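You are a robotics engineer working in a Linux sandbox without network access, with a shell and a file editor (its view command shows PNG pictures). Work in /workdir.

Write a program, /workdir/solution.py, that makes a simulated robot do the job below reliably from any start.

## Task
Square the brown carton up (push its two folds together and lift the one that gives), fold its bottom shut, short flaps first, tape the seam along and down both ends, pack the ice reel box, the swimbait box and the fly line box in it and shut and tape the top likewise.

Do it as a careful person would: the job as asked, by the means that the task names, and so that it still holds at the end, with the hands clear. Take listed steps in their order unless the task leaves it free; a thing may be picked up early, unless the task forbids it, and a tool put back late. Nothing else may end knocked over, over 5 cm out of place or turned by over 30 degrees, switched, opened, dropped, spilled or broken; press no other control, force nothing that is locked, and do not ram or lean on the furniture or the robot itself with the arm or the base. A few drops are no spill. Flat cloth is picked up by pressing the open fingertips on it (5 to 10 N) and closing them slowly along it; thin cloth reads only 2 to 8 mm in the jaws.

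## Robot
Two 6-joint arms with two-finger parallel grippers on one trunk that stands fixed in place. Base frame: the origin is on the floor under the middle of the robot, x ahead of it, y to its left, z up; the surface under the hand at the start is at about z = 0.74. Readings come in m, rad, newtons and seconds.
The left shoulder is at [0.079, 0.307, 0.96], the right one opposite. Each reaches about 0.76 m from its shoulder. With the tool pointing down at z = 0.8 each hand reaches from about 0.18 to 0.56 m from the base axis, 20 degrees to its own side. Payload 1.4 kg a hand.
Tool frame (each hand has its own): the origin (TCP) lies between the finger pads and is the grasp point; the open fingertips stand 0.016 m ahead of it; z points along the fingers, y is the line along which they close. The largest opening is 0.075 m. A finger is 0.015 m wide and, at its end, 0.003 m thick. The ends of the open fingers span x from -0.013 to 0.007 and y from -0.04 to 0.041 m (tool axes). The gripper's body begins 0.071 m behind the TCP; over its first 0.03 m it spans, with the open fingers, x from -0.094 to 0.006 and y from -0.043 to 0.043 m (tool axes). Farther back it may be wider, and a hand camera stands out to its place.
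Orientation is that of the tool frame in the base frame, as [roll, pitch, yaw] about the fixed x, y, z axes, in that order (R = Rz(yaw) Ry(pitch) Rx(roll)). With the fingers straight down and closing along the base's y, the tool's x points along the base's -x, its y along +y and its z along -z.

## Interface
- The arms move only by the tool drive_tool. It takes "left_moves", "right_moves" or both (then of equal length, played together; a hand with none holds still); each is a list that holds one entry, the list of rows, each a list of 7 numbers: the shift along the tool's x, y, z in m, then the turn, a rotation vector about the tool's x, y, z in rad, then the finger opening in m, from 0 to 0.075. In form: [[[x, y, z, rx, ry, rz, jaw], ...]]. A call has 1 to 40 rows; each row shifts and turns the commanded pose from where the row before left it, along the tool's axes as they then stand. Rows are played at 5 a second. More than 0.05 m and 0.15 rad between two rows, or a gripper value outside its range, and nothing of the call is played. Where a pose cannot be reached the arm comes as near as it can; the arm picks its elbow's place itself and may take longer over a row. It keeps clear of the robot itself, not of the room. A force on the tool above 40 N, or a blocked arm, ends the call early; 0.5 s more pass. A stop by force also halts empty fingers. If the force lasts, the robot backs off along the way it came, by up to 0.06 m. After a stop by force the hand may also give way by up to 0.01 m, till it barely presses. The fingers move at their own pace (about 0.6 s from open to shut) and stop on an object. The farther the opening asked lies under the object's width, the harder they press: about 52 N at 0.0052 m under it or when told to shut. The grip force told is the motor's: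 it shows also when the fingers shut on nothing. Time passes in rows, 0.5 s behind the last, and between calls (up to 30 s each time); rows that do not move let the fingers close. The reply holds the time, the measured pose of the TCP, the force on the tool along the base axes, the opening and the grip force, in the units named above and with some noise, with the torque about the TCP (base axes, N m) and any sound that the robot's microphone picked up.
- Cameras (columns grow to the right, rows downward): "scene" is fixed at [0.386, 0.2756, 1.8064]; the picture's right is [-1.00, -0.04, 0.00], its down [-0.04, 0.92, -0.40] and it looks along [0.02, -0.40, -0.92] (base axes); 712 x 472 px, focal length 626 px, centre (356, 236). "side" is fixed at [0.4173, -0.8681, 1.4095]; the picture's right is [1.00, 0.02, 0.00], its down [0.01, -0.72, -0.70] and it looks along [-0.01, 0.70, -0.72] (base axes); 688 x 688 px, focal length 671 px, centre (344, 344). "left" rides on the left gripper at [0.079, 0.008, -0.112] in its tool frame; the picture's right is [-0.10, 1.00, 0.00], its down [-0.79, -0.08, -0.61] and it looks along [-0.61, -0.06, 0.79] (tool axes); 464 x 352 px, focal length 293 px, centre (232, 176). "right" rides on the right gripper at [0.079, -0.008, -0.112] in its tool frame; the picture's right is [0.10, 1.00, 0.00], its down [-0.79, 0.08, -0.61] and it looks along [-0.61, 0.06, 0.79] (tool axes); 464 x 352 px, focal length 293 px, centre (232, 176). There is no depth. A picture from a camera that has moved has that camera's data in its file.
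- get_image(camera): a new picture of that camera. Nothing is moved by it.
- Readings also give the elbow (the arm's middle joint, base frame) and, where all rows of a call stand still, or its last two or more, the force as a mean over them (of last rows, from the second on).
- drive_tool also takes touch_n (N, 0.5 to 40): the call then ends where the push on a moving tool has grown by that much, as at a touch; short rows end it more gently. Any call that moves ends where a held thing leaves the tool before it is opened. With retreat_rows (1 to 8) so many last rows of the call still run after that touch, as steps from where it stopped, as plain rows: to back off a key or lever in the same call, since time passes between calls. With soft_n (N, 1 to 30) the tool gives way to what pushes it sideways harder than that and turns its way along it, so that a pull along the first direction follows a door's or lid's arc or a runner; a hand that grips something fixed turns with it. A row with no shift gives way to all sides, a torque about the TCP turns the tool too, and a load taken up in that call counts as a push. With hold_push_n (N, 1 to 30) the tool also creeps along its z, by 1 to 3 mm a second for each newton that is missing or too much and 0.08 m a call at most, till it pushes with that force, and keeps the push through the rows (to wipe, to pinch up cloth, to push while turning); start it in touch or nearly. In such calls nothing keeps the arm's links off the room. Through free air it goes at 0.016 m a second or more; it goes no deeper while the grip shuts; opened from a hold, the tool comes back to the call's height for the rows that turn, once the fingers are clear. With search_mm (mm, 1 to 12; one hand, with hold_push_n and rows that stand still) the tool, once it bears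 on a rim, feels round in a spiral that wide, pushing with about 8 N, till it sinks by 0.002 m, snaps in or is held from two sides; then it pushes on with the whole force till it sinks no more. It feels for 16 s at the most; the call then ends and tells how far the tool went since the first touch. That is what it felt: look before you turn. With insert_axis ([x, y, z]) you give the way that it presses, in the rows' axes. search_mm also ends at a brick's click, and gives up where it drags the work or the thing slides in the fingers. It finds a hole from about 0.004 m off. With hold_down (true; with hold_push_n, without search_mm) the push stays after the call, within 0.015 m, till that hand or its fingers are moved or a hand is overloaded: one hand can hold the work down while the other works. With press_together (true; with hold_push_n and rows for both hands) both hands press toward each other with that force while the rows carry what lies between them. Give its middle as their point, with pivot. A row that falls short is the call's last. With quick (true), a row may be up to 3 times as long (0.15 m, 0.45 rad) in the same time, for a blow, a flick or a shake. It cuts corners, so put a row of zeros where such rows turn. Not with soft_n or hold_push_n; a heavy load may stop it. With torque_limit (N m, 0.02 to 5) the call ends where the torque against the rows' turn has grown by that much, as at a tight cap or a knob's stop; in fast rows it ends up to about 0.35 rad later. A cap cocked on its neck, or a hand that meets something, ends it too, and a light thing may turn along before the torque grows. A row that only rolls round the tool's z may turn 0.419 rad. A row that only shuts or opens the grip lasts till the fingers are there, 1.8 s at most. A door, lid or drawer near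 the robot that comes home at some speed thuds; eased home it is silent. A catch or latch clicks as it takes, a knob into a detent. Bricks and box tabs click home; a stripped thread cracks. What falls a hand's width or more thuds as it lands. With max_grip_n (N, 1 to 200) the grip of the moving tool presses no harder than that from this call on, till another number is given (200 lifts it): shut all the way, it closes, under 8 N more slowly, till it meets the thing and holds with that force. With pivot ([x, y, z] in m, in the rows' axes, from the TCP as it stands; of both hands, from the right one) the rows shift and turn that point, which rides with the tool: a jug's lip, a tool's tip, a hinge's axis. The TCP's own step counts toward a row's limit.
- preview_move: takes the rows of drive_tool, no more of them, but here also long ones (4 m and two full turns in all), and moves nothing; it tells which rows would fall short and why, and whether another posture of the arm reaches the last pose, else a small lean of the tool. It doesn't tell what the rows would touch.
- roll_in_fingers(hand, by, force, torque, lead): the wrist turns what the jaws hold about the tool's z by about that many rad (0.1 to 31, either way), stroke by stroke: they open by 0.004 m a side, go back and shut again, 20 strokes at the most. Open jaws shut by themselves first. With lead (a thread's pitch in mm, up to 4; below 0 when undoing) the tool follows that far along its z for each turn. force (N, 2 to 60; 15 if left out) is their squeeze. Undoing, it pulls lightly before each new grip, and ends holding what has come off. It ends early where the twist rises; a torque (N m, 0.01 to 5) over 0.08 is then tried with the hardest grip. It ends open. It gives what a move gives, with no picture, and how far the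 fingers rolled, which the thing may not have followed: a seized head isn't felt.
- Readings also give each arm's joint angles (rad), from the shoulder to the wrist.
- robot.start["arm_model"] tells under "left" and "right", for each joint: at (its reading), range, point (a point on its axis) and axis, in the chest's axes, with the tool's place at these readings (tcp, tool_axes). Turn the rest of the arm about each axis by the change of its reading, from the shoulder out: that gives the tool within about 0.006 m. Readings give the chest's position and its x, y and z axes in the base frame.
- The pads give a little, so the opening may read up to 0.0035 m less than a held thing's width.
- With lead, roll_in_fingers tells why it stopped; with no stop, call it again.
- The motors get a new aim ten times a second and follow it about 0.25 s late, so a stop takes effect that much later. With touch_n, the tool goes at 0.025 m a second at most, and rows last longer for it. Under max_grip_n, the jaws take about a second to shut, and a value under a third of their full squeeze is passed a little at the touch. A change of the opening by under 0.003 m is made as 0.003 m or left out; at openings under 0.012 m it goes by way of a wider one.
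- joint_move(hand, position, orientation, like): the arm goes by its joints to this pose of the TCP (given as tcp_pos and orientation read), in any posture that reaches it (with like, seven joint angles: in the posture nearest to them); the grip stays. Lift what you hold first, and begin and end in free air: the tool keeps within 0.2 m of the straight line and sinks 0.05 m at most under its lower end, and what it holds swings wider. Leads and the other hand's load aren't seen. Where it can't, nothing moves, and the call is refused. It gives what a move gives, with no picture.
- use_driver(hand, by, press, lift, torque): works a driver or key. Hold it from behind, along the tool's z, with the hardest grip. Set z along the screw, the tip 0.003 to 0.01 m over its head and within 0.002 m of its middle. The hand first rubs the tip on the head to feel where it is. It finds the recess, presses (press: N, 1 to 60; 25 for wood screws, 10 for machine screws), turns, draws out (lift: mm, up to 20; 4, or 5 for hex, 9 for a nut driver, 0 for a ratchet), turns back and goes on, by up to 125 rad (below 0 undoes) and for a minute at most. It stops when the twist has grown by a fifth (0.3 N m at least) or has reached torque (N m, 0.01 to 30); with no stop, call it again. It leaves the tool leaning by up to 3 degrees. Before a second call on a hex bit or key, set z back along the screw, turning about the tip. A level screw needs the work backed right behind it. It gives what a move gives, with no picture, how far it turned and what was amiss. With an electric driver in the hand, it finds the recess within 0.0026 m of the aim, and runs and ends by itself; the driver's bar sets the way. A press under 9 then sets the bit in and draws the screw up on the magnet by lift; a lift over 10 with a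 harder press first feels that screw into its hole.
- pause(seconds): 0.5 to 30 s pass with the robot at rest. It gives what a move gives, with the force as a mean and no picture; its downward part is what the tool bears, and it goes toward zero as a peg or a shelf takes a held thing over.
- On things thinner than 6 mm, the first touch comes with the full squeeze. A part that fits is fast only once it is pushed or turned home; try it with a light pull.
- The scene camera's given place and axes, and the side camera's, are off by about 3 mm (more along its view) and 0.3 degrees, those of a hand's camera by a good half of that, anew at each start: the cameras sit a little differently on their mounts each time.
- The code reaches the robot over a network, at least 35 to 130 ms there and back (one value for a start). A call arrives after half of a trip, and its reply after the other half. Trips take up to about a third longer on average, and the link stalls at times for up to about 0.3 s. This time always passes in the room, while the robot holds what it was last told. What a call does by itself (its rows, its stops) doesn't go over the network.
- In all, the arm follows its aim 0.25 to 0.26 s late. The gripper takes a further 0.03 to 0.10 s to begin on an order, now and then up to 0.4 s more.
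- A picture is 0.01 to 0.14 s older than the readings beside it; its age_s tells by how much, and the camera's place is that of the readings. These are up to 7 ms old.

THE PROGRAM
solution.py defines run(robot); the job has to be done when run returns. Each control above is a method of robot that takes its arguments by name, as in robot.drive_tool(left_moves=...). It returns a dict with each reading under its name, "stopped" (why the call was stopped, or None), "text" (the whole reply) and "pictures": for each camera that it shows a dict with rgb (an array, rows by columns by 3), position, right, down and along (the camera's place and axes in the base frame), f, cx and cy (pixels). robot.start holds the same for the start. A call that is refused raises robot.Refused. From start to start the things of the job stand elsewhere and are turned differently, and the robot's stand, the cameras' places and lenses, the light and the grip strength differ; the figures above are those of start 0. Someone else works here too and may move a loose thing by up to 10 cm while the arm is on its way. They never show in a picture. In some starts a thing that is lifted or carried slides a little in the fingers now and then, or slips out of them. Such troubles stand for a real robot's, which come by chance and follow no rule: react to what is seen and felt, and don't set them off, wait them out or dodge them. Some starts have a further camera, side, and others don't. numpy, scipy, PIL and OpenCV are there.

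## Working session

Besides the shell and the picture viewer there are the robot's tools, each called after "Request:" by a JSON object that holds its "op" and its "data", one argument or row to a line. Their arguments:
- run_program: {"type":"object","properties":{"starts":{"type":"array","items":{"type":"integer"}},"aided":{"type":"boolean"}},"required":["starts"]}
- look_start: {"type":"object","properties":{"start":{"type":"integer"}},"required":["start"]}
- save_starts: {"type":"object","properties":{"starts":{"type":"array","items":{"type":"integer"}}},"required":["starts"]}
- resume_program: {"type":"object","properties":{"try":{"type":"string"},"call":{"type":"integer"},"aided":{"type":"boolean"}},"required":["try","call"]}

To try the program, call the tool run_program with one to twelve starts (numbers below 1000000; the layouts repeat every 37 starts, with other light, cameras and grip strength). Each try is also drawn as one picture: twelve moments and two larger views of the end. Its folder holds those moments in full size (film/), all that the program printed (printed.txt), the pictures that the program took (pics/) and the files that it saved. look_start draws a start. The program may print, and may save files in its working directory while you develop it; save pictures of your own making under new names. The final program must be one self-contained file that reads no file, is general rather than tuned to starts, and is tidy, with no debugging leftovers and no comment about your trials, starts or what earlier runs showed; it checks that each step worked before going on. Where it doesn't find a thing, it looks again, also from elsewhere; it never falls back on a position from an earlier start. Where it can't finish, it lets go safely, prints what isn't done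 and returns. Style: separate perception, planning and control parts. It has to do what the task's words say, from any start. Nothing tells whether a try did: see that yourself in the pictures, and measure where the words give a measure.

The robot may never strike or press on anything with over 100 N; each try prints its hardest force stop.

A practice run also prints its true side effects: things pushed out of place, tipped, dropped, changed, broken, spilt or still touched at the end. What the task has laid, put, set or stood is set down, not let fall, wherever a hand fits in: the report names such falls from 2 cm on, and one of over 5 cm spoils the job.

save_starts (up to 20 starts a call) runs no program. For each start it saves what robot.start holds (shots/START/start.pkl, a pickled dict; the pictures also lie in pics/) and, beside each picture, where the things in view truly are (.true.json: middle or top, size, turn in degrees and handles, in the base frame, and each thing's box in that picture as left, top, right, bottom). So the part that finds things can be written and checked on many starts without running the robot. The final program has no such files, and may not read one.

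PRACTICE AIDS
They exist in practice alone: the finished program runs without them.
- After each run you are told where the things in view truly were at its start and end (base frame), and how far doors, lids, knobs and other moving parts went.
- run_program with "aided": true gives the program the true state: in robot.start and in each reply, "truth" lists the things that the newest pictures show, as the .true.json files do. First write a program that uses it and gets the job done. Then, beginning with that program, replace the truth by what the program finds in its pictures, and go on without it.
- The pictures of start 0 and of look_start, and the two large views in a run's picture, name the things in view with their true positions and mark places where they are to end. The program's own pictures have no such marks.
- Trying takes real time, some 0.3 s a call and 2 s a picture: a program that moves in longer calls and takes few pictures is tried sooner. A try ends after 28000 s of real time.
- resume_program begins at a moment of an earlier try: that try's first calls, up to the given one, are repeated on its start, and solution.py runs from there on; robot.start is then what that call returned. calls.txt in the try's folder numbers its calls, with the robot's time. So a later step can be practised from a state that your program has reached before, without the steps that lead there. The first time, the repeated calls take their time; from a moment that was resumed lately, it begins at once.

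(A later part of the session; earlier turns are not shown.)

Request:
{"op": "run_program", "data": {
  "starts": [285,292,295,296,297,298,334,335,346,347,359,403]
}}

```text
start 285: the program ran to its end; ended at 1145 s after 646 calls; force stops 0; side effects: none; picture: runs/131_start285/film.png
truly, at the start (base frame, m): brown carton middle [0.41, -0.18, 0.742], turned -101.0 degrees; ice reel box middle [0.309, 0.175, 0.76], turned 73.0 degrees; brown carton inside top [0.366, -0.171, 0.818], turned -101.0 degrees; swimbait box middle [0.257, -0.04, 0.755], turned -105.0 degrees; fly line box middle [0.534, 0.068, 0.757], turned 28.0 degrees; brown carton back bottom flap middle [0.294, -0.31, 0.751], turned to 0.0 degrees (shut 90.0, open 0.0); brown carton back wall middle [0.381, -0.327, 0.751], turned to 178.0 degrees (shut 90.0, open 0.0); brown carton right bottom flap middle [0.291, -0.345, 0.744], turned to -0.0 degrees (shut 90.0, open 0.0); brown carton front bottom flap middle [0.322, -0.163, 0.742], turned to 0.0 degrees (shut 90.0, open 0.0); brown carton left bottom flap middle [0.333, -0.129, 0.748], turned to 0.0 degrees (shut 90.0, open 0.0); brown carton right wall middle [0.374, -0.362, 0.744], turned to 2.0 degrees (shut 90.0, open 0.0); brown carton left wall middle [0.416, -0.145, 0.748], turned to 2.0 degrees (shut 90.0, open 0.0); brown carton back top flap middle [0.468, -0.344, 0.751], turned to 0.0 degrees (shut 90.0, open 0.0); brown carton right top flap middle [0.458, -0.378, 0.744], turned to -0.0 degrees (shut 90.0, open 0.0); brown carton front top flap middle [0.497, -0.197, 0.742], turned to 0.0 degrees (shut 90.0, open 0.0); brown carton left top flap middle [0.5, -0.162, 0.748], turned to 0.0 degrees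 (shut 90.0, open 0.0)
truly, at the end (base frame, m): brown carton middle [0.478, -0.132, 0.792], turned -44.0 degrees; brown carton back top flap middle [0.401, -0.219, 0.843], turned to 90.3 degrees (shut 90.0, open 0.0); brown carton right top flap middle [0.478, -0.242, 0.839], turned to 90.1 degrees (shut 90.0, open 0.0); brown carton back wall middle [0.375, -0.246, 0.792], turned to 92.4 degrees (shut 90.0, open 0.0); brown carton left top flap middle [0.375, -0.136, 0.839], turned to 90.0 degrees (shut 90.0, open 0.0); brown carton front top flap middle [0.451, -0.159, 0.843], turned to 90.3 degrees (shut 90.0, open 0.0); brown carton right wall middle [0.506, -0.267, 0.792], turned to 87.6 degrees (shut 90.0, open 0.0); brown carton left wall middle [0.346, -0.111, 0.792], turned to 87.6 degrees (shut 90.0, open 0.0); brown carton back bottom flap middle [0.401, -0.219, 0.742], turned to 90.0 degrees (shut 90.0, open 0.0); red tape gun middle [0.361, -0.602, 0.769], turned 11.0 degrees
truly, parts that move: brown carton back bottom flap turns from 90 (shut) to 0 (open) degrees: 0 at the start, 0 to 90.3 on the way, 90 at the end; brown carton back wall turns from 90 (shut) to 0 (open) degrees: 178 at the start, 45 to 178 on the way, 92.4 at the end; brown carton right bottom flap turns from 90 (shut) to 0 (open) degrees: -0 at the start, -0 to 146.5 on the way, 89.7 at the end; brown carton front bottom flap turns from 90 (shut) to 0 (open) degrees: 0 at the start, 0 to 90.3 on the way, 90 at the end; brown carton left bottom flap turns from 90 (shut) to 0 (open) degrees: 0 at the start, -5.3 to 148 on the way, 89.7 at the end; brown carton right wall turns from 90 (shut) to 0 (open) degrees: 2 at the start, 2 to 135 on the way, 87.6 at the end; brown carton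 left wall turns from 90 (shut) to 0 (open) degrees: 2 at the start, 2 to 135 on the way, 87.6 at the end; brown carton back top flap turns from 90 (shut) to 0 (open) degrees: 0 at the start, -1.5 to 90.3 on the way, 90.3 at the end
The carton is packed and taped shut.

start 292: the program ran to its end; ended at 1222 s after 697 calls; force stops 1, the hardest at 40 N; side effects: none; picture: runs/131_start292/film.png
truly, at the start (base frame, m): brown carton middle [0.41, -0.089, 0.742], turned -74.0 degrees; ice reel box middle [0.363, 0.174, 0.76], turned 144.0 degrees; brown carton inside top [0.368, -0.101, 0.818], turned -74.0 degrees; swimbait box middle [0.467, 0.174, 0.755], turned -87.0 degrees; fly line box middle [0.579, 0.172, 0.757], turned -174.0 degrees; brown carton left bottom flap middle [0.319, -0.078, 0.748], turned to 0.0 degrees (shut 90.0, open 0.0); brown carton front bottom flap middle [0.325, -0.113, 0.742], turned to 0.0 degrees (shut 90.0, open 0.0); brown carton left wall middle [0.401, -0.055, 0.748], turned to 2.0 degrees (shut 90.0, open 0.0); brown carton back bottom flap middle [0.366, -0.257, 0.751], turned to 0.0 degrees (shut 90.0, open 0.0); brown carton back wall middle [0.452, -0.233, 0.751], turned to 178.0 degrees (shut 90.0, open 0.0); brown carton left top flap middle [0.482, -0.032, 0.748], turned to 0.0 degrees (shut 90.0, open 0.0); brown carton front top flap middle [0.496, -0.064, 0.742], turned to 0.0 degrees (shut 90.0, open 0.0); brown carton back top flap middle [0.537, -0.208, 0.751], turned to 0.0 degrees (shut 90.0, open 0.0)
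truly, at the end (base frame, m): brown carton middle [0.465, -0.124, 0.792], turned -39.0 degrees; red tape gun middle [0.464, -0.496, 0.769], turned 11.0 degrees; brown carton back wall middle [0.373, -0.247, 0.792], turned to 92.5 degrees (shut 90.0, open 0.0); brown carton back top flap middle [0.397, -0.217, 0.843], turned to 90.3 degrees (shut 90.0, open 0.0)
truly, parts that move: brown carton left bottom flap turns from 90 (shut) to 0 (open) degrees: 0 at the start, -5.2 to 146.6 on the way, 89.7 at the end; brown carton front bottom flap turns from 90 (shut) to 0 (open) degrees: 0 at the start, 0 to 90.3 on the way, 90 at the end; brown carton left wall turns from 90 (shut) to 0 (open) degrees: 2 at the start, 2 to 135 on the way, 87.5 at the end; brown carton back bottom flap turns from 90 (shut) to 0 (open) degrees: 0 at the start, -0.2 to 90.3 on the way, 90 at the end; brown carton back wall turns from 90 (shut) to 0 (open) degrees: 178 at the start, 45 to 178 on the way, 92.5 at the end; brown carton left top flap turns from 90 (shut) to 0 (open) degrees: 0 at the start, 0 to 143.9 on the way, 90 at the end; brown carton front top flap turns from 90 (shut) to 0 (open) degrees: 0 at the start, 0 to 90.3 on the way, 90.3 at the end; brown carton back top flap turns from 90 (shut) to 0 (open) degrees: 0 at the start, -1.3 to 90.3 on the way, 90.3 at the end
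trying again: stopped in row 2 (right hand): the force on the tool passed its limit at 40 N (the readings are from after the stop); the commanded pose is now the measured one
The carton is packed and taped shut.

start 295: the program ran to its end; ended at 1214 s after 728 calls; force stops 0; side effects: none; picture: runs/131_start295/film.png
truly, at the start (base frame, m): brown carton middle [0.43, -0.064, 0.742], turned -75.0 degrees; ice reel box middle [0.418, 0.186, 0.76], turned -138.0 degrees; brown carton inside top [0.387, -0.076, 0.818], turned -75.0 degrees; swimbait box middle [0.613, 0.108, 0.755], turned 31.0 degrees; fly line box middle [0.633, 0.247, 0.757], turned 118.0 degrees; brown carton left bottom flap middle [0.339, -0.052, 0.748], turned to 0.0 degrees (shut 90.0, open 0.0); brown carton front bottom flap middle [0.344, -0.087, 0.742], turned to 0.0 degrees (shut 90.0, open 0.0); brown carton left wall middle [0.421, -0.03, 0.748], turned to 2.0 degrees (shut 90.0, open 0.0); brown carton back bottom flap middle [0.382, -0.232, 0.751], turned to 0.0 degrees (shut 90.0, open 0.0); brown carton right bottom flap middle [0.395, -0.265, 0.744], turned to -0.0 degrees (shut 90.0, open 0.0); brown carton left top flap middle [0.504, -0.009, 0.748], turned to 0.0 degrees (shut 90.0, open 0.0); brown carton back wall middle [0.468, -0.209, 0.751], turned to 178.0 degrees (shut 90.0, open 0.0); brown carton front top flap middle [0.516, -0.042, 0.742], turned to 0.0 degrees (shut 90.0, open 0.0); brown carton right wall middle [0.477, -0.244, 0.744], turned to 2.0 degrees (shut 90.0, open 0.0); brown carton back top flap middle [0.554, -0.187, 0.751], turned to 0.0 degrees (shut 90.0, open 0.0); brown carton right top flap middle [0.559,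 -0.222, 0.744], turned to -0.0 degrees (shut 90.0, open 0.0)
truly, at the end (base frame, m): brown carton middle [0.471, -0.121, 0.792], turned -40.0 degrees; brown carton back wall middle [0.376, -0.242, 0.792], turned to 92.6 degrees (shut 90.0, open 0.0); brown carton back top flap middle [0.401, -0.213, 0.843], turned to 90.3 degrees (shut 90.0, open 0.0); red tape gun middle [0.515, -0.447, 0.769], turned 10.0 degrees; brown carton right top flap middle [0.479, -0.23, 0.839], turned to 90.3 degrees (shut 90.0, open 0.0); brown carton back bottom flap middle [0.401, -0.213, 0.742], turned to 90.0 degrees (shut 90.0, open 0.0); brown carton left top flap middle [0.369, -0.132, 0.839], turned to 90.1 degrees (shut 90.0, open 0.0); brown carton right wall middle [0.509, -0.254, 0.792], turned to 87.4 degrees (shut 90.0, open 0.0); brown carton front top flap middle [0.446, -0.15, 0.843], turned to 90.3 degrees (shut 90.0, open 0.0); brown carton left wall middle [0.338, -0.109, 0.792], turned to 87.4 degrees (shut 90.0, open 0.0)
truly, parts that move: brown carton left bottom flap turns from 90 (shut) to 0 (open) degrees: 0 at the start, -5.4 to 145.4 on the way, 89.7 at the end; brown carton front bottom flap turns from 90 (shut) to 0 (open) degrees: 0 at the start, 0 to 90.3 on the way, 90 at the end; brown carton left wall turns from 90 (shut) to 0 (open) degrees: 2 at the start, 2 to 135 on the way, 87.4 at the end; brown carton back bottom flap turns from 90 (shut) to 0 (open) degrees: 0 at the start, 0 to 90.3 on the way, 90 at the end; brown carton right bottom flap turns from 90 (shut) to 0 (open) degrees: -0 at the start, -0.4 to 144.4 on the way, 89.7 at the end; brown carton left top flap turns from 90 (shut) to 0 (open) degrees: 0 at the start, 0 to 146.8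 on the way, 90.1 at the end; brown carton back wall turns from 90 (shut) to 0 (open) degrees: 178 at the start, 45 to 178 on the way, 92.6 at the end; brown carton front top flap turns from 90 (shut) to 0 (open) degrees: 0 at the start, 0 to 90.4 on the way, 90.3 at the end
trying again: the ice reel box has slipped out of the fingers
The carton is packed and taped shut.

start 296: the program ran to its end; ended at 1258 s after 725 calls; force stops 0; side effects: none; picture: runs/131_start296/film.png
truly, at the start (base frame, m): brown carton middle [0.421, -0.241, 0.742], turned -97.0 degrees; ice reel box middle [0.646, 0.127, 0.76], turned -164.0 degrees; brown carton inside top [0.376, -0.236, 0.818], turned -97.0 degrees; swimbait box middle [0.503, 0.061, 0.755], turned -95.0 degrees; fly line box middle [0.344, -0.005, 0.757], turned 53.0 degrees; brown carton back bottom flap middle [0.315, -0.38, 0.751], turned to 0.0 degrees (shut 90.0, open 0.0); brown carton back wall middle [0.403, -0.39, 0.751], turned to 178.0 degrees (shut 90.0, open 0.0); brown carton right bottom flap middle [0.314, -0.415, 0.744], turned to -0.0 degrees (shut 90.0, open 0.0); brown carton front bottom flap middle [0.332, -0.231, 0.742], turned to 0.0 degrees (shut 90.0, open 0.0); brown carton left bottom flap middle [0.34, -0.196, 0.748], turned to 0.0 degrees (shut 90.0, open 0.0); brown carton left wall middle [0.425, -0.206, 0.748], turned to 2.0 degrees (shut 90.0, open 0.0); brown carton back top flap middle [0.491, -0.401, 0.751], turned to 0.0 degrees (shut 90.0, open 0.0); brown carton front top flap middle [0.509, -0.252, 0.742], turned to 0.0 degrees (shut 90.0, open 0.0); brown carton left top flap middle [0.509, -0.216, 0.748], turned to 0.0 degrees (shut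 90.0, open 0.0); red tape gun middle [0.464, -0.596, 0.769], turned 10.0 degrees; carton leaflet middle [0.721, -0.251, 0.873], turned -74.0 degrees
truly, at the end (base frame, m): brown carton middle [0.467, -0.126, 0.792], turned -40.0 degrees; brown carton back wall middle [0.373, -0.248, 0.792], turned to 92.6 degrees (shut 90.0, open 0.0); brown carton back top flap middle [0.398, -0.218, 0.843], turned to 90.3 degrees (shut 90.0, open 0.0); brown carton right top flap middle [0.476, -0.235, 0.839], turned to 90.1 degrees (shut 90.0, open 0.0); red tape gun middle [0.464, -0.595, 0.769], turned 10.0 degrees; brown carton left top flap middle [0.365, -0.138, 0.839], turned to 90.0 degrees (shut 90.0, open 0.0); brown carton right wall middle [0.506, -0.258, 0.792], turned to 87.4 degrees (shut 90.0, open 0.0); brown carton front top flap middle [0.442, -0.155, 0.843], turned to 90.3 degrees (shut 90.0, open 0.0); brown carton left wall middle [0.334, -0.115, 0.792], turned to 87.4 degrees (shut 90.0, open 0.0)
truly, parts that move: brown carton back bottom flap turns from 90 (shut) to 0 (open) degrees: 0 at the start, 0 to 90.3 on the way, 90 at the end; brown carton back wall turns from 90 (shut) to 0 (open) degrees: 178 at the start, 45 to 178 on the way, 92.6 at the end; brown carton right bottom flap turns from 90 (shut) to 0 (open) degrees: -0 at the start, -0.8 to 146.8 on the way, 89.7 at the end; brown carton front bottom flap turns from 90 (shut) to 0 (open) degrees: 0 at the start, -0.3 to 90.3 on the way, 90 at the end; brown carton left bottom flap turns from 90 (shut) to 0 (open) degrees: 0 at the start, -5.3 to 146.6 on the way, 89.7 at the end; brown carton left wall turns from 90 (shut) to 0 (open) degrees: 2 at the start, 2 to 135 on the way, 87.4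 at the end; brown carton back top flap turns from 90 (shut) to 0 (open) degrees: 0 at the start, -1.7 to 90.3 on the way, 90.3 at the end; brown carton front top flap turns from 90 (shut) to 0 (open) degrees: 0 at the start, 0 to 90.3 on the way, 90.3 at the end
trying again: the tape gun has slipped out of the fingers
The carton is packed and taped shut.

start 297: the program ran to its end; ended at 1135 s after 661 calls; force stops 0; side effects: none; picture: runs/131_start297/film.png
truly, at the start (base frame, m): brown carton middle [0.393, -0.163, 0.742], turned -74.0 degrees; ice reel box middle [0.383, 0.038, 0.76], turned 133.0 degrees; brown carton inside top [0.35, -0.175, 0.818], turned -74.0 degrees; swimbait box middle [0.361, 0.17, 0.755], turned 70.0 degrees; fly line box middle [0.556, 0.131, 0.757], turned 63.0 degrees; brown carton left bottom flap middle [0.302, -0.152, 0.748], turned to 0.0 degrees (shut 90.0, open 0.0); brown carton front bottom flap middle [0.308, -0.187, 0.742], turned to 0.0 degrees (shut 90.0, open 0.0); brown carton left wall middle [0.383, -0.129, 0.748], turned to 2.0 degrees (shut 90.0, open 0.0); brown carton left top flap middle [0.465, -0.106, 0.748], turned to 0.0 degrees (shut 90.0, open 0.0); brown carton back bottom flap middle [0.349, -0.331, 0.751], turned to 0.0 degrees (shut 90.0, open 0.0); brown carton front top flap middle [0.479, -0.138, 0.742], turned to 0.0 degrees (shut 90.0, open 0.0); brown carton back wall middle [0.434, -0.307, 0.751], turned to 178.0 degrees (shut 90.0, open 0.0); brown carton right bottom flap middle [0.362, -0.364, 0.744], turned to -0.0 degrees (shut 90.0, open 0.0); brown carton right wall middle [0.444, -0.341, 0.744], turned to 2.0 degrees (shut 90.0, open 0.0); brown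 carton back top flap middle [0.52, -0.282, 0.751], turned to 0.0 degrees (shut 90.0, open 0.0); brown carton right top flap middle [0.525, -0.317, 0.744], turned to -0.0 degrees (shut 90.0, open 0.0)
truly, at the end (base frame, m): brown carton middle [0.469, -0.12, 0.792], turned -41.0 degrees; brown carton back top flap middle [0.397, -0.211, 0.843], turned to 90.3 degrees (shut 90.0, open 0.0); brown carton back wall middle [0.372, -0.239, 0.792], turned to 92.4 degrees (shut 90.0, open 0.0); brown carton right top flap middle [0.475, -0.229, 0.839], turned to 90.1 degrees (shut 90.0, open 0.0); red tape gun middle [0.462, -0.548, 0.769], turned 10.0 degrees; brown carton left top flap middle [0.366, -0.13, 0.839], turned to 90.0 degrees (shut 90.0, open 0.0); brown carton front top flap middle [0.443, -0.149, 0.843], turned to 90.3 degrees (shut 90.0, open 0.0)
truly, parts that move: brown carton left bottom flap turns from 90 (shut) to 0 (open) degrees: 0 at the start, -5.4 to 147.8 on the way, 89.7 at the end; brown carton front bottom flap turns from 90 (shut) to 0 (open) degrees: 0 at the start, -1.5 to 90.3 on the way, 90.1 at the end; brown carton left wall turns from 90 (shut) to 0 (open) degrees: 2 at the start, 2 to 135 on the way, 87.6 at the end; brown carton left top flap turns from 90 (shut) to 0 (open) degrees: 0 at the start, 0 to 143.6 on the way, 90 at the end; brown carton back bottom flap turns from 90 (shut) to 0 (open) degrees: 0 at the start, 0 to 90.3 on the way, 90 at the end; brown carton front top flap turns from 90 (shut) to 0 (open) degrees: 0 at the start, 0 to 90.3 on the way, 90.3 at the end; brown carton back wall turns from 90 (shut) to 0 (open) degrees: 178 at the start, 45 to 178 on the way, 92.4 at the end; brown carton right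 bottom flap turns from 90 (shut) to 0 (open) degrees: -0 at the start, -0.6 to 146.3 on the way, 89.7 at the end
The carton is packed and taped shut.

start 298: the program ran to its end; ended at 1179 s after 682 calls; force stops 0; side effects: none; picture: runs/131_start298/film.png
truly, at the start (base frame, m): brown carton middle [0.327, -0.194, 0.742], turned -59.0 degrees; ice reel box middle [0.359, 0.145, 0.76], turned -146.0 degrees; brown carton inside top [0.289, -0.216, 0.818], turned -59.0 degrees; swimbait box middle [0.218, 0.112, 0.755], turned -65.0 degrees; fly line box middle [0.562, 0.115, 0.757], turned -133.0 degrees; brown carton left wall middle [0.309, -0.163, 0.748], turned to 2.0 degrees (shut 90.0, open 0.0); brown carton left bottom flap middle [0.237, -0.207, 0.748], turned to 0.0 degrees (shut 90.0, open 0.0); brown carton front bottom flap middle [0.251, -0.239, 0.742], turned to 0.0 degrees (shut 90.0, open 0.0); brown carton back wall middle [0.404, -0.322, 0.751], turned to 178.0 degrees (shut 90.0, open 0.0); brown carton left top flap middle [0.382, -0.12, 0.748], turned to 0.0 degrees (shut 90.0, open 0.0); brown carton front top flap middle [0.404, -0.148, 0.742], turned to 0.0 degrees (shut 90.0, open 0.0); brown carton back bottom flap middle [0.328, -0.368, 0.751], turned to 0.0 degrees (shut 90.0, open 0.0); brown carton back top flap middle [0.481, -0.277, 0.751], turned to 0.0 degrees (shut 90.0, open 0.0); brown carton right wall middle [0.423, -0.352, 0.744], turned to 2.0 degrees (shut 90.0, open 0.0); brown carton right bottom flap middle [0.35, -0.396, 0.744], turned to -0.0 degrees (shut 90.0, open 0.0); brown carton right top flap middle [0.495, -0.309, 0.744], turned to -0.0 degrees (shut 90.0, open 0.0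)
truly, at the end (base frame, m): brown carton middle [0.461, -0.126, 0.792], turned -39.0 degrees; red tape gun middle [0.364, -0.556, 0.769], turned 23.0 degrees; brown carton back wall middle [0.369, -0.25, 0.792], turned to 92.4 degrees (shut 90.0, open 0.0); brown carton back top flap middle [0.393, -0.22, 0.843], turned to 90.3 degrees (shut 90.0, open 0.0); brown carton right top flap middle [0.471, -0.235, 0.839], turned to 90.1 degrees (shut 90.0, open 0.0); brown carton back bottom flap middle [0.393, -0.22, 0.742], turned to 90.0 degrees (shut 90.0, open 0.0); brown carton left top flap middle [0.358, -0.141, 0.839], turned to 90.0 degrees (shut 90.0, open 0.0); brown carton right wall middle [0.502, -0.258, 0.792], turned to 87.6 degrees (shut 90.0, open 0.0); brown carton front top flap middle [0.437, -0.156, 0.843], turned to 90.3 degrees (shut 90.0, open 0.0); brown carton left wall middle [0.328, -0.118, 0.792], turned to 87.6 degrees (shut 90.0, open 0.0)
truly, parts that move: brown carton left wall turns from 90 (shut) to 0 (open) degrees: 2 at the start, 2 to 135 on the way, 87.6 at the end; brown carton left bottom flap turns from 90 (shut) to 0 (open) degrees: 0 at the start, -5.4 to 145.5 on the way, 89.7 at the end; brown carton front bottom flap turns from 90 (shut) to 0 (open) degrees: 0 at the start, -1.5 to 90.3 on the way, 90.3 at the end; brown carton back wall turns from 90 (shut) to 0 (open) degrees: 178 at the start, 45 to 178 on the way, 92.4 at the end; brown carton left top flap turns from 90 (shut) to 0 (open) degrees: 0 at the start, -0.2 to 143.6 on the way, 90 at the end; brown carton front top flap turns from 90 (shut) to 0 (open) degrees: 0 at the start, -0.2 to 90.3 on the way, 90.3 at the end; brown carton back bottom flap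 turns from 90 (shut) to 0 (open) degrees: 0 at the start, 0 to 90.3 on the way, 90 at the end; brown carton back top flap turns from 90 (shut) to 0 (open) degrees: 0 at the start, -0.9 to 90.3 on the way, 90.3 at the end
The carton is packed and taped shut.

start 334: the program ran to its end; ended at 1189 s after 720 calls; force stops 0; side effects: none; picture: runs/131_start334/film.png
truly, at the start (base frame, m): brown carton middle [0.393, -0.163, 0.742], turned -74.0 degrees; ice reel box middle [0.383, 0.038, 0.76], turned 133.0 degrees; brown carton inside top [0.35, -0.175, 0.818], turned -74.0 degrees; swimbait box middle [0.361, 0.17, 0.755], turned 70.0 degrees; fly line box middle [0.556, 0.131, 0.757], turned 63.0 degrees; brown carton front bottom flap middle [0.308, -0.187, 0.742], turned to 0.0 degrees (shut 90.0, open 0.0); brown carton left bottom flap middle [0.302, -0.152, 0.748], turned to 0.0 degrees (shut 90.0, open 0.0); brown carton left wall middle [0.383, -0.129, 0.748], turned to 2.0 degrees (shut 90.0, open 0.0); brown carton back bottom flap middle [0.349, -0.331, 0.751], turned to 0.0 degrees (shut 90.0, open 0.0); brown carton back wall middle [0.434, -0.307, 0.751], turned to 178.0 degrees (shut 90.0, open 0.0); brown carton left top flap middle [0.465, -0.106, 0.748], turned to 0.0 degrees (shut 90.0, open 0.0); brown carton right bottom flap middle [0.362, -0.364, 0.744], turned to -0.0 degrees (shut 90.0, open 0.0); brown carton front top flap middle [0.479, -0.138, 0.742], turned to 0.0 degrees (shut 90.0, open 0.0); brown carton right wall middle [0.444, -0.341, 0.744], turned to 2.0 degrees (shut 90.0, open 0.0); brown carton back top flap middle [0.52, -0.282, 0.751], turned to 0.0 degrees (shut 90.0, open 0.0);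 brown carton right top flap middle [0.525, -0.317, 0.744], turned to -0.0 degrees (shut 90.0, open 0.0)
truly, at the end (base frame, m): brown carton middle [0.471, -0.125, 0.792], turned -40.0 degrees; brown carton back wall middle [0.376, -0.246, 0.792], turned to 91.8 degrees (shut 90.0, open 0.0); brown carton back top flap middle [0.401, -0.216, 0.843], turned to 90.3 degrees (shut 90.0, open 0.0); red tape gun middle [0.462, -0.543, 0.769], turned 10.0 degrees; brown carton right top flap middle [0.48, -0.233, 0.839], turned to 90.2 degrees (shut 90.0, open 0.0); brown carton left top flap middle [0.368, -0.137, 0.839], turned to 90.3 degrees (shut 90.0, open 0.0); brown carton back bottom flap middle [0.401, -0.216, 0.742], turned to 90.0 degrees (shut 90.0, open 0.0); brown carton right wall middle [0.51, -0.257, 0.792], turned to 88.2 degrees (shut 90.0, open 0.0); brown carton front top flap middle [0.447, -0.154, 0.843], turned to 90.3 degrees (shut 90.0, open 0.0); brown carton left wall middle [0.337, -0.114, 0.792], turned to 88.2 degrees (shut 90.0, open 0.0)
truly, parts that move: brown carton front bottom flap turns from 90 (shut) to 0 (open) degrees: 0 at the start, -0.4 to 90.3 on the way, 90 at the end; brown carton left bottom flap turns from 90 (shut) to 0 (open) degrees: 0 at the start, -5.3 to 145.8 on the way, 89.7 at the end; brown carton left wall turns from 90 (shut) to 0 (open) degrees: 2 at the start, 2 to 135 on the way, 88.2 at the end; brown carton back bottom flap turns from 90 (shut) to 0 (open) degrees: 0 at the start, 0 to 90.3 on the way, 90 at the end; brown carton back wall turns from 90 (shut) to 0 (open) degrees: 178 at the start, 45 to 178 on the way, 91.8 at the end; brown carton left top flap turns from 90 (shut) to 0 (open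) degrees: 0 at the start, 0 to 146.4 on the way, 90.3 at the end; brown carton right bottom flap turns from 90 (shut) to 0 (open) degrees: -0 at the start, -0 to 144.6 on the way, 89.7 at the end; brown carton front top flap turns from 90 (shut) to 0 (open) degrees: 0 at the start, -0.1 to 90.3 on the way, 90.3 at the end
The carton is packed and taped shut.

start 335: the program ran to its end; ended at 1243 s after 692 calls; force stops 0; side effects: none; picture: runs/131_start335/film.png
truly, at the start (base frame, m): brown carton middle [0.327, -0.194, 0.742], turned -59.0 degrees; ice reel box middle [0.359, 0.145, 0.76], turned -146.0 degrees; brown carton inside top [0.289, -0.216, 0.818], turned -59.0 degrees; swimbait box middle [0.218, 0.112, 0.755], turned -65.0 degrees; fly line box middle [0.562, 0.115, 0.757], turned -133.0 degrees; brown carton left wall middle [0.309, -0.163, 0.748], turned to 2.0 degrees (shut 90.0, open 0.0); brown carton left bottom flap middle [0.237, -0.207, 0.748], turned to 0.0 degrees (shut 90.0, open 0.0); brown carton front bottom flap middle [0.251, -0.239, 0.742], turned to 0.0 degrees (shut 90.0, open 0.0); brown carton left top flap middle [0.382, -0.12, 0.748], turned to 0.0 degrees (shut 90.0, open 0.0); brown carton front top flap middle [0.404, -0.148, 0.742], turned to 0.0 degrees (shut 90.0, open 0.0); brown carton back wall middle [0.404, -0.322, 0.751], turned to 178.0 degrees (shut 90.0, open 0.0); brown carton back bottom flap middle [0.328, -0.368, 0.751], turned to 0.0 degrees (shut 90.0, open 0.0); brown carton back top flap middle [0.481, -0.277, 0.751], turned to 0.0 degrees (shut 90.0, open 0.0); red tape gun middle [0.364, -0.546, 0.769], turned 10.0 degrees; carton leaflet middle [0.695, -0.232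, 0.873], turned -97.0 degrees
truly, at the end (base frame, m): brown carton middle [0.465, -0.125, 0.792], turned -37.0 degrees; red tape gun middle [0.365, -0.555, 0.769], turned 21.0 degrees; brown carton back wall middle [0.377, -0.251, 0.792], turned to 92.2 degrees (shut 90.0, open 0.0); brown carton back top flap middle [0.4, -0.22, 0.843], turned to 90.3 degrees (shut 90.0, open 0.0)
truly, parts that move: brown carton left wall turns from 90 (shut) to 0 (open) degrees: 2 at the start, 2 to 135 on the way, 87.8 at the end; brown carton left bottom flap turns from 90 (shut) to 0 (open) degrees: 0 at the start, -5.3 to 146.4 on the way, 89.7 at the end; brown carton front bottom flap turns from 90 (shut) to 0 (open) degrees: 0 at the start, 0 to 90.3 on the way, 90 at the end; brown carton left top flap turns from 90 (shut) to 0 (open) degrees: 0 at the start, 0 to 143.7 on the way, 90 at the end; brown carton front top flap turns from 90 (shut) to 0 (open) degrees: 0 at the start, 0 to 90.3 on the way, 90.3 at the end; brown carton back wall turns from 90 (shut) to 0 (open) degrees: 178 at the start, 45 to 178 on the way, 92.2 at the end; brown carton back bottom flap turns from 90 (shut) to 0 (open) degrees: 0 at the start, 0 to 90.3 on the way, 90 at the end; brown carton back top flap turns from 90 (shut) to 0 (open) degrees: 0 at the start, -0.8 to 90.4 on the way, 90.3 at the end
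The carton is packed and taped shut.

start 346: the program ran to its end; ended at 1248 s after 728 calls; force stops 0; side effects: none; picture: runs/131_start346/film.png
truly, at the start (base frame, m): brown carton middle [0.276, -0.104, 0.742], turned -73.0 degrees; ice reel box middle [0.213, 0.13, 0.76], turned -167.0 degrees; brown carton inside top [0.233, -0.117, 0.818], turned -73.0 degrees; swimbait box middle [0.317, 0.164, 0.755], turned 105.0 degrees; fly line box middle [0.433, 0.229, 0.757], turned -36.0 degrees; brown carton left top flap middle [0.346, -0.045, 0.748], turned to 0.0 degrees (shut 90.0, open 0.0); brown carton left wall middle [0.265, -0.07, 0.748], turned to 2.0 degrees (shut 90.0, open 0.0); brown carton front top flap middle [0.36, -0.077, 0.742], turned to 0.0 degrees (shut 90.0, open 0.0); brown carton back wall middle [0.32, -0.247, 0.751], turned to 178.0 degrees (shut 90.0, open 0.0); brown carton left bottom flap middle [0.184, -0.095, 0.748], turned to 0.0 degrees (shut 90.0, open 0.0); brown carton back top flap middle [0.405, -0.22, 0.751], turned to 0.0 degrees (shut 90.0, open 0.0); brown carton front bottom flap middle [0.191, -0.13, 0.742], turned to 0.0 degrees (shut 90.0, open 0.0); brown carton back bottom flap middle [0.236, -0.273, 0.751], turned to 0.0 degrees (shut 90.0, open 0.0); brown carton right wall middle [0.331, -0.28, 0.744], turned to 2.0 degrees (shut 90.0, open 0.0); brown carton right top flap middle [0.412, -0.255, 0.744], turned to -0.0 degrees (shut 90.0, open 0.0); brown carton right bottom flap middle [0.25, -0.306, 0.744], turned to -0.0 degrees (shut 90.0, open 0.0)
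truly, at the end (base frame, m): brown carton middle [0.434, -0.16, 0.792], turned -58.0 degrees; red tape gun middle [0.366, -0.552, 0.769], turned 22.0 degrees; brown carton right top flap middle [0.407, -0.266, 0.839], turned to 90.2 degrees (shut 90.0, open 0.0); brown carton back top flap middle [0.338, -0.225, 0.843], turned to 90.3 degrees (shut 90.0, open 0.0); brown carton back wall middle [0.306, -0.245, 0.792], turned to 91.9 degrees (shut 90.0, open 0.0); brown carton right wall middle [0.428, -0.298, 0.792], turned to 88.1 degrees (shut 90.0, open 0.0); brown carton front top flap middle [0.401, -0.18, 0.843], turned to 90.3 degrees (shut 90.0, open 0.0); brown carton left top flap middle [0.332, -0.139, 0.839], turned to 90.3 degrees (shut 90.0, open 0.0); brown carton front bottom flap middle [0.401, -0.18, 0.742], turned to 90.0 degrees (shut 90.0, open 0.0); brown carton left wall middle [0.311, -0.107, 0.792], turned to 88.1 degrees (shut 90.0, open 0.0); carton leaflet middle [0.639, -0.217, 0.873], turned -91.0 degrees
truly, parts that move: brown carton left top flap turns from 90 (shut) to 0 (open) degrees: 0 at the start, 0 to 146.8 on the way, 90.3 at the end; brown carton left wall turns from 90 (shut) to 0 (open) degrees: 2 at the start, 2 to 135 on the way, 88.1 at the end; brown carton front top flap turns from 90 (shut) to 0 (open) degrees: 0 at the start, -0.5 to 90.4 on the way, 90.3 at the end; brown carton back wall turns from 90 (shut) to 0 (open) degrees: 178 at the start, 45 to 178 on the way, 91.9 at the end; brown carton left bottom flap turns from 90 (shut) to 0 (open) degrees: 0 at the start, -5.3 to 146.9 on the way, 89.7 at the end; brown carton back top flap turns from 90 (shut) to 0 (open) degrees: 0 at the start, -1 to 90.3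 on the way, 90.3 at the end; brown carton front bottom flap turns from 90 (shut) to 0 (open) degrees: 0 at the start, -1.5 to 90.4 on the way, 90 at the end; brown carton back bottom flap turns from 90 (shut) to 0 (open) degrees: 0 at the start, -1.8 to 90.3 on the way, 90 at the end
trying again: the grip has missed the swimbait box
The carton is packed and taped shut.

start 347: the program ran to its end; ended at 1269 s after 717 calls; force stops 0; side effects: none; picture: runs/131_start347/film.png
truly, at the start (base frame, m): ice reel box middle [0.549, 0.236, 0.76], turned -57.0 degrees; brown carton inside top [0.327, -0.062, 0.818], turned -92.0 degrees; swimbait box middle [0.433, 0.18, 0.755], turned 68.0 degrees; fly line box middle [0.56, 0.12, 0.757], turned 0.0 degrees; brown carton back wall middle [0.366, -0.214, 0.751], turned to 178.0 degrees (shut 90.0, open 0.0); brown carton back bottom flap middle [0.277, -0.21, 0.751], turned to 0.0 degrees (shut 90.0, open 0.0); brown carton back top flap middle [0.455, -0.217, 0.751], turned to 0.0 degrees (shut 90.0, open 0.0); brown carton left wall middle [0.373, -0.029, 0.748], turned to 2.0 degrees (shut 90.0, open 0.0); brown carton front bottom flap middle [0.283, -0.06, 0.742], turned to 0.0 degrees (shut 90.0, open 0.0); brown carton front top flap middle [0.46, -0.067, 0.742], turned to 0.0 degrees (shut 90.0, open 0.0); brown carton left bottom flap middle [0.288, -0.025, 0.748], turned to 0.0 degrees (shut 90.0, open 0.0); brown carton left top flap middle [0.458, -0.032, 0.748], turned to 0.0 degrees (shut 90.0, open 0.0); red tape gun middle [0.464, -0.496, 0.769], turned 10.0 degrees; carton leaflet middle [0.773, -0.072, 0.873], turned -86.0 degrees
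truly, at the end (base frame, m): brown carton middle [0.462, -0.118, 0.792], turned -40.0 degrees; brown carton back wall middle [0.368, -0.24, 0.792], turned to 92.6 degrees (shut 90.0, open 0.0); brown carton back top flap middle [0.393, -0.211, 0.843], turned to 90.3 degrees (shut 90.0, open 0.0); red tape gun middle [0.463, -0.496, 0.769], turned 10.0 degrees; brown carton right top flap middle [0.471, -0.228, 0.839], turned to 90.2 degrees (shut 90.0, open 0.0); brown carton left top flap middle [0.36, -0.131, 0.839], turned to 90.3 degrees (shut 90.0, open 0.0); brown carton right wall middle [0.501, -0.251, 0.792], turned to 87.4 degrees (shut 90.0, open 0.0); brown carton front top flap middle [0.438, -0.148, 0.843], turned to 90.3 degrees (shut 90.0, open 0.0); brown carton left wall middle [0.33, -0.107, 0.792], turned to 87.4 degrees (shut 90.0, open 0.0)
truly, parts that move: brown carton back wall turns from 90 (shut) to 0 (open) degrees: 178 at the start, 45 to 178 on the way, 92.6 at the end; brown carton back bottom flap turns from 90 (shut) to 0 (open) degrees: 0 at the start, 0 to 90.3 on the way, 90 at the end; brown carton back top flap turns from 90 (shut) to 0 (open) degrees: 0 at the start, -1.5 to 90.3 on the way, 90.3 at the end; brown carton left wall turns from 90 (shut) to 0 (open) degrees: 2 at the start, 2 to 135 on the way, 87.4 at the end; brown carton front bottom flap turns from 90 (shut) to 0 (open) degrees: 0 at the start, -1.5 to 90.3 on the way, 90 at the end; brown carton front top flap turns from 90 (shut) to 0 (open) degrees: 0 at the start, 0 to 90.3 on the way, 90.3 at the end; brown carton left bottom flap turns from 90 (shut) to 0 (open) degrees: 0 at the start, -5.3 to 146.3 on the way, 89.7 at the end; brown carton left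 top flap turns from 90 (shut) to 0 (open) degrees: 0 at the start, 0 to 147.9 on the way, 90.3 at the end
trying again: the tape gun has shifted in the fingers
The carton is packed and taped shut.

start 359: the program ran to its end; ended at 1295 s after 758 calls; force stops 0; side effects: none; picture: runs/131_start359/film.png
truly, at the start (base frame, m): brown carton middle [0.41, -0.18, 0.742], turned -101.0 degrees; ice reel box middle [0.309, 0.175, 0.76], turned 73.0 degrees; brown carton inside top [0.366, -0.171, 0.818], turned -101.0 degrees; swimbait box middle [0.257, -0.04, 0.755], turned -105.0 degrees; fly line box middle [0.534, 0.068, 0.757], turned 28.0 degrees; brown carton front bottom flap middle [0.322, -0.163, 0.742], turned to 0.0 degrees (shut 90.0, open 0.0); brown carton left bottom flap middle [0.333, -0.129, 0.748], turned to 0.0 degrees (shut 90.0, open 0.0); brown carton back bottom flap middle [0.294, -0.31, 0.751], turned to 0.0 degrees (shut 90.0, open 0.0); brown carton left wall middle [0.416, -0.145, 0.748], turned to 2.0 degrees (shut 90.0, open 0.0); brown carton back wall middle [0.381, -0.327, 0.751], turned to 178.0 degrees (shut 90.0, open 0.0); brown carton right bottom flap middle [0.291, -0.345, 0.744], turned to -0.0 degrees (shut 90.0, open 0.0); brown carton right wall middle [0.374, -0.362, 0.744], turned to 2.0 degrees (shut 90.0, open 0.0); brown carton front top flap middle [0.497, -0.197, 0.742], turned to 0.0 degrees (shut 90.0, open 0.0); brown carton left top flap middle [0.5, -0.162, 0.748], turned to 0.0 degrees (shut 90.0, open 0.0); brown carton back top flap middle [0.468, -0.344, 0.751], turned to 0.0 degrees (shut 90.0, open 0.0); brown carton right top flap middle [0.458, -0.378, 0.744],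 turned to -0.0 degrees (shut 90.0, open 0.0)
truly, at the end (base frame, m): brown carton middle [0.472, -0.125, 0.792], turned -41.0 degrees; brown carton back top flap middle [0.402, -0.217, 0.843], turned to 90.3 degrees (shut 90.0, open 0.0); brown carton right top flap middle [0.479, -0.235, 0.839], turned to 90.1 degrees (shut 90.0, open 0.0); brown carton back wall middle [0.377, -0.246, 0.792], turned to 92.6 degrees (shut 90.0, open 0.0); brown carton left top flap middle [0.369, -0.137, 0.839], turned to 90.1 degrees (shut 90.0, open 0.0); brown carton front top flap middle [0.447, -0.154, 0.843], turned to 90.3 degrees (shut 90.0, open 0.0); brown carton right wall middle [0.509, -0.259, 0.792], turned to 87.4 degrees (shut 90.0, open 0.0); brown carton left wall middle [0.339, -0.113, 0.792], turned to 87.4 degrees (shut 90.0, open 0.0); red tape gun middle [0.377, -0.607, 0.769], turned 14.0 degrees; brown carton front bottom flap middle [0.447, -0.154, 0.742], turned to 90.0 degrees (shut 90.0, open 0.0)
truly, parts that move: brown carton front bottom flap turns from 90 (shut) to 0 (open) degrees: 0 at the start, -1.5 to 90.3 on the way, 90 at the end; brown carton left bottom flap turns from 90 (shut) to 0 (open) degrees: 0 at the start, -5.4 to 149.2 on the way, 89.7 at the end; brown carton back bottom flap turns from 90 (shut) to 0 (open) degrees: 0 at the start, 0 to 90.3 on the way, 90 at the end; brown carton left wall turns from 90 (shut) to 0 (open) degrees: 2 at the start, 2 to 135 on the way, 87.4 at the end; brown carton back wall turns from 90 (shut) to 0 (open) degrees: 178 at the start, 45 to 178 on the way, 92.6 at the end; brown carton right bottom flap turns from 90 (shut) to 0 (open) degrees: -0 at the start, -0 to 145.3 on the way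, 89.7 at the end; brown carton right wall turns from 90 (shut) to 0 (open) degrees: 2 at the start, 2 to 135 on the way, 87.4 at the end; brown carton front top flap turns from 90 (shut) to 0 (open) degrees: 0 at the start, 0 to 90.3 on the way, 90.3 at the end
trying again: the swimbait box has slipped out of the fingers
trying again: the ice reel box has slipped out of the fingers
The carton is packed and taped shut.

start 403: the program ran to its end; ended at 1149 s after 671 calls; force stops 0; side effects: none; picture: runs/131_start403/film.png
truly, at the start (base frame, m): brown carton middle [0.41, -0.089, 0.742], turned -74.0 degrees; ice reel box middle [0.363, 0.174, 0.76], turned 144.0 degrees; brown carton inside top [0.368, -0.101, 0.818], turned -74.0 degrees; swimbait box middle [0.467, 0.174, 0.755], turned -87.0 degrees; fly line box middle [0.579, 0.172, 0.757], turned -174.0 degrees; brown carton back bottom flap middle [0.366, -0.257, 0.751], turned to 0.0 degrees (shut 90.0, open 0.0); brown carton front bottom flap middle [0.325, -0.113, 0.742], turned to 0.0 degrees (shut 90.0, open 0.0); brown carton back wall middle [0.452, -0.233, 0.751], turned to 178.0 degrees (shut 90.0, open 0.0); brown carton left bottom flap middle [0.319, -0.078, 0.748], turned to 0.0 degrees (shut 90.0, open 0.0); brown carton right bottom flap middle [0.38, -0.29, 0.744], turned to -0.0 degrees (shut 90.0, open 0.0); brown carton left wall middle [0.401, -0.055, 0.748], turned to 2.0 degrees (shut 90.0, open 0.0); brown carton right wall middle [0.461, -0.267, 0.744], turned to 2.0 degrees (shut 90.0, open 0.0); brown carton back top flap middle [0.537, -0.208, 0.751], turned to 0.0 degrees (shut 90.0, open 0.0); brown carton front top flap middle [0.496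, -0.064, 0.742], turned to 0.0 degrees (shut 90.0, open 0.0); brown carton left top flap middle [0.482, -0.032, 0.748], turned to 0.0 degrees (shut 90.0, open 0.0); brown carton right top flap middle [0.543, -0.243, 0.744], turned to -0.0 degrees (shut 90.0, open 0.0)
truly, at the end (base frame, m): brown carton middle [0.465, -0.121, 0.792], turned -40.0 degrees; brown carton back wall middle [0.372, -0.244, 0.792], turned to 92.6 degrees (shut 90.0, open 0.0); brown carton back top flap middle [0.397, -0.214, 0.843], turned to 90.3 degrees (shut 90.0, open 0.0); red tape gun middle [0.467, -0.499, 0.769], turned 10.0 degrees; brown carton right top flap middle [0.475, -0.23, 0.839], turned to 90.4 degrees (shut 90.0, open 0.0); brown carton back bottom flap middle [0.397, -0.214, 0.742], turned to 90.0 degrees (shut 90.0, open 0.0); brown carton left top flap middle [0.363, -0.134, 0.839], turned to 90.1 degrees (shut 90.0, open 0.0); brown carton right wall middle [0.505, -0.254, 0.792], turned to 87.4 degrees (shut 90.0, open 0.0); brown carton front top flap middle [0.441, -0.15, 0.843], turned to 90.3 degrees (shut 90.0, open 0.0); brown carton left wall middle [0.332, -0.111, 0.792], turned to 87.4 degrees (shut 90.0, open 0.0); brown carton front bottom flap middle [0.441, -0.15, 0.742], turned to 90.0 degrees (shut 90.0, open 0.0)
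truly, parts that move: brown carton back bottom flap turns from 90 (shut) to 0 (open) degrees: 0 at the start, 0 to 90.3 on the way, 90 at the end; brown carton front bottom flap turns from 90 (shut) to 0 (open) degrees: 0 at the start, -0.1 to 90.3 on the way, 90 at the end; brown carton back wall turns from 90 (shut) to 0 (open) degrees: 178 at the start, 45 to 178 on the way, 92.6 at the end; brown carton left bottom flap turns from 90 (shut) to 0 (open) degrees: 0 at the start, -5.2 to 148.2 on the way, 89.7 at the end; brown carton right bottom flap turns from 90 (shut) to 0 (open) degrees: -0 at the start, -1.3 to 147.4 on the way, 89.7 at the end; brown carton left wall turns from 90 (shut) to 0 (open) degrees: 2 at the start, 2 to 135 on the way, 87.4 at the end; brown carton right wall turns from 90 (shut) to 0 (open) degrees: 2 at the start, 2 to 135 on the way, 87.4 at the end; brown carton back top flap turns from 90 (shut) to 0 (open) degrees: 0 at the start, -1.6 to 90.3 on the way, 90.3 at the end
trying again: the ice reel box is not where it was
The carton is packed and taped shut.
```

```bash
cd /workdir && cmp solution.py clean_131.py && echo same; cat dev/ends.py | head -40; cat dev/inside.py | head -30; grep -c ok /tmp/box.txt; grep -v " ok " /tmp/box.txt | cut -c1-260
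```

```text
same
"""ends.py run... : the two close views of each tape inspection of clean runs -> v/a.jpg"""
import sys,glob,os,cv2,numpy as np
rows=[]
for run in sys.argv[1:]:
    P=sorted((int(os.path.basename(f).split('_')[0]),os.path.basename(f).split('_')[1][:-4],f) for f in glob.glob(run+'/pics/*.png'))
    ims=[]
    for i in range(1,len(P)-2):
        a,b,c=P[i:i+3]
        if a[1] in('side','scene') and b[1]=='right' and c[1]=='left' and b[0]-a[0]>1 and c[0]-b[0]>1 and a[0]>250 and P[i-2 if a[1]=='side' else i-1][1]=='right':
            ims.append((b,c))
    row=[]
    for pair in ims[:1]+ims[-1:]:
        for n,cam,f in pair:
            im=cv2.resize(cv2.imread(f)[:290,30:434],(323,232),interpolation=cv2.INTER_AREA);cv2.putText(im,f'{run.split("start")[1]} {n} /{len(ims)}',(3,14),0,.5,(0,255,255));row.append(im)
    if row: rows.append(np.hstack(row))
    else: print('none',run)
cv2.imwrite('/workdir/v/a.jpg',np.vstack(rows),[1,88])
"""inside.py run... : the hand pictures after the last box was let go -> v/c.jpg"""
import sys,glob,os,cv2,numpy as np
ims=[]
for run in sys.argv[1:]:
    P=sorted((int(os.path.basename(f).split('_')[0]),f) for f in glob.glob(run+'/pics/*.png') if 'left' in f or 'right' in f)
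    last=None
    for k,(n,f) in enumerate(P):
        if k<len(P)//2: continue
        im=cv2.imread(f)[40:200,190:290];h,s,v=cv2.cvtColor(im,cv2.COLOR_BGR2HSV).astype(int).transpose(2,0,1)
        y=((h>=18)&(h<32)&(s>175)&(v>100)).mean()
        if y>.3: last=k
    for n,f in P[last:last+2]:
        im=cv2.imread(f);im=(255*(im/255)**.7).astype(np.uint8)
        im=cv2.resize(im,(280,212),interpolation=cv2.INTER_AREA);cv2.putText(im,f'{run.split("start")[1]} pic {n}',(3,14),0,.5,(0,255,255));ims.append(im)
while len(ims)%6: ims.append(np.zeros_like(ims[0]))
cv2.imwrite('/workdir/v/c.jpg',np.vstack([np.hstack(ims[i:i+6]) for i in range(0,len(ims),6)]),[1,88])
60
```

```bash
cd /workdir && python3 dev/ends.py runs/131_start285 runs/131_start292 runs/131_start295 runs/131_start296 runs/131_start297 runs/131_start298 && cp v/a.jpg v/e1.jpg && python3 dev/ends.py runs/131_start334 runs/131_start335 runs/131_start346 runs/131_start347 runs/131_start359 runs/131_start403 && cp v/a.jpg v/e2.jpg && python3 dev/inside.py runs/131_start* && ls -la v/e1.jpg v/e2.jpg v/c.jpg
```

```text
-rw-r--r-- 1 agent agent 314499 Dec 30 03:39 v/c.jpg
-rw-r--r-- 1 agent agent 376048 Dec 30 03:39 v/e1.jpg
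-rw-r--r-- 1 agent agent 368666 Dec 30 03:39 v/e2.jpg
```

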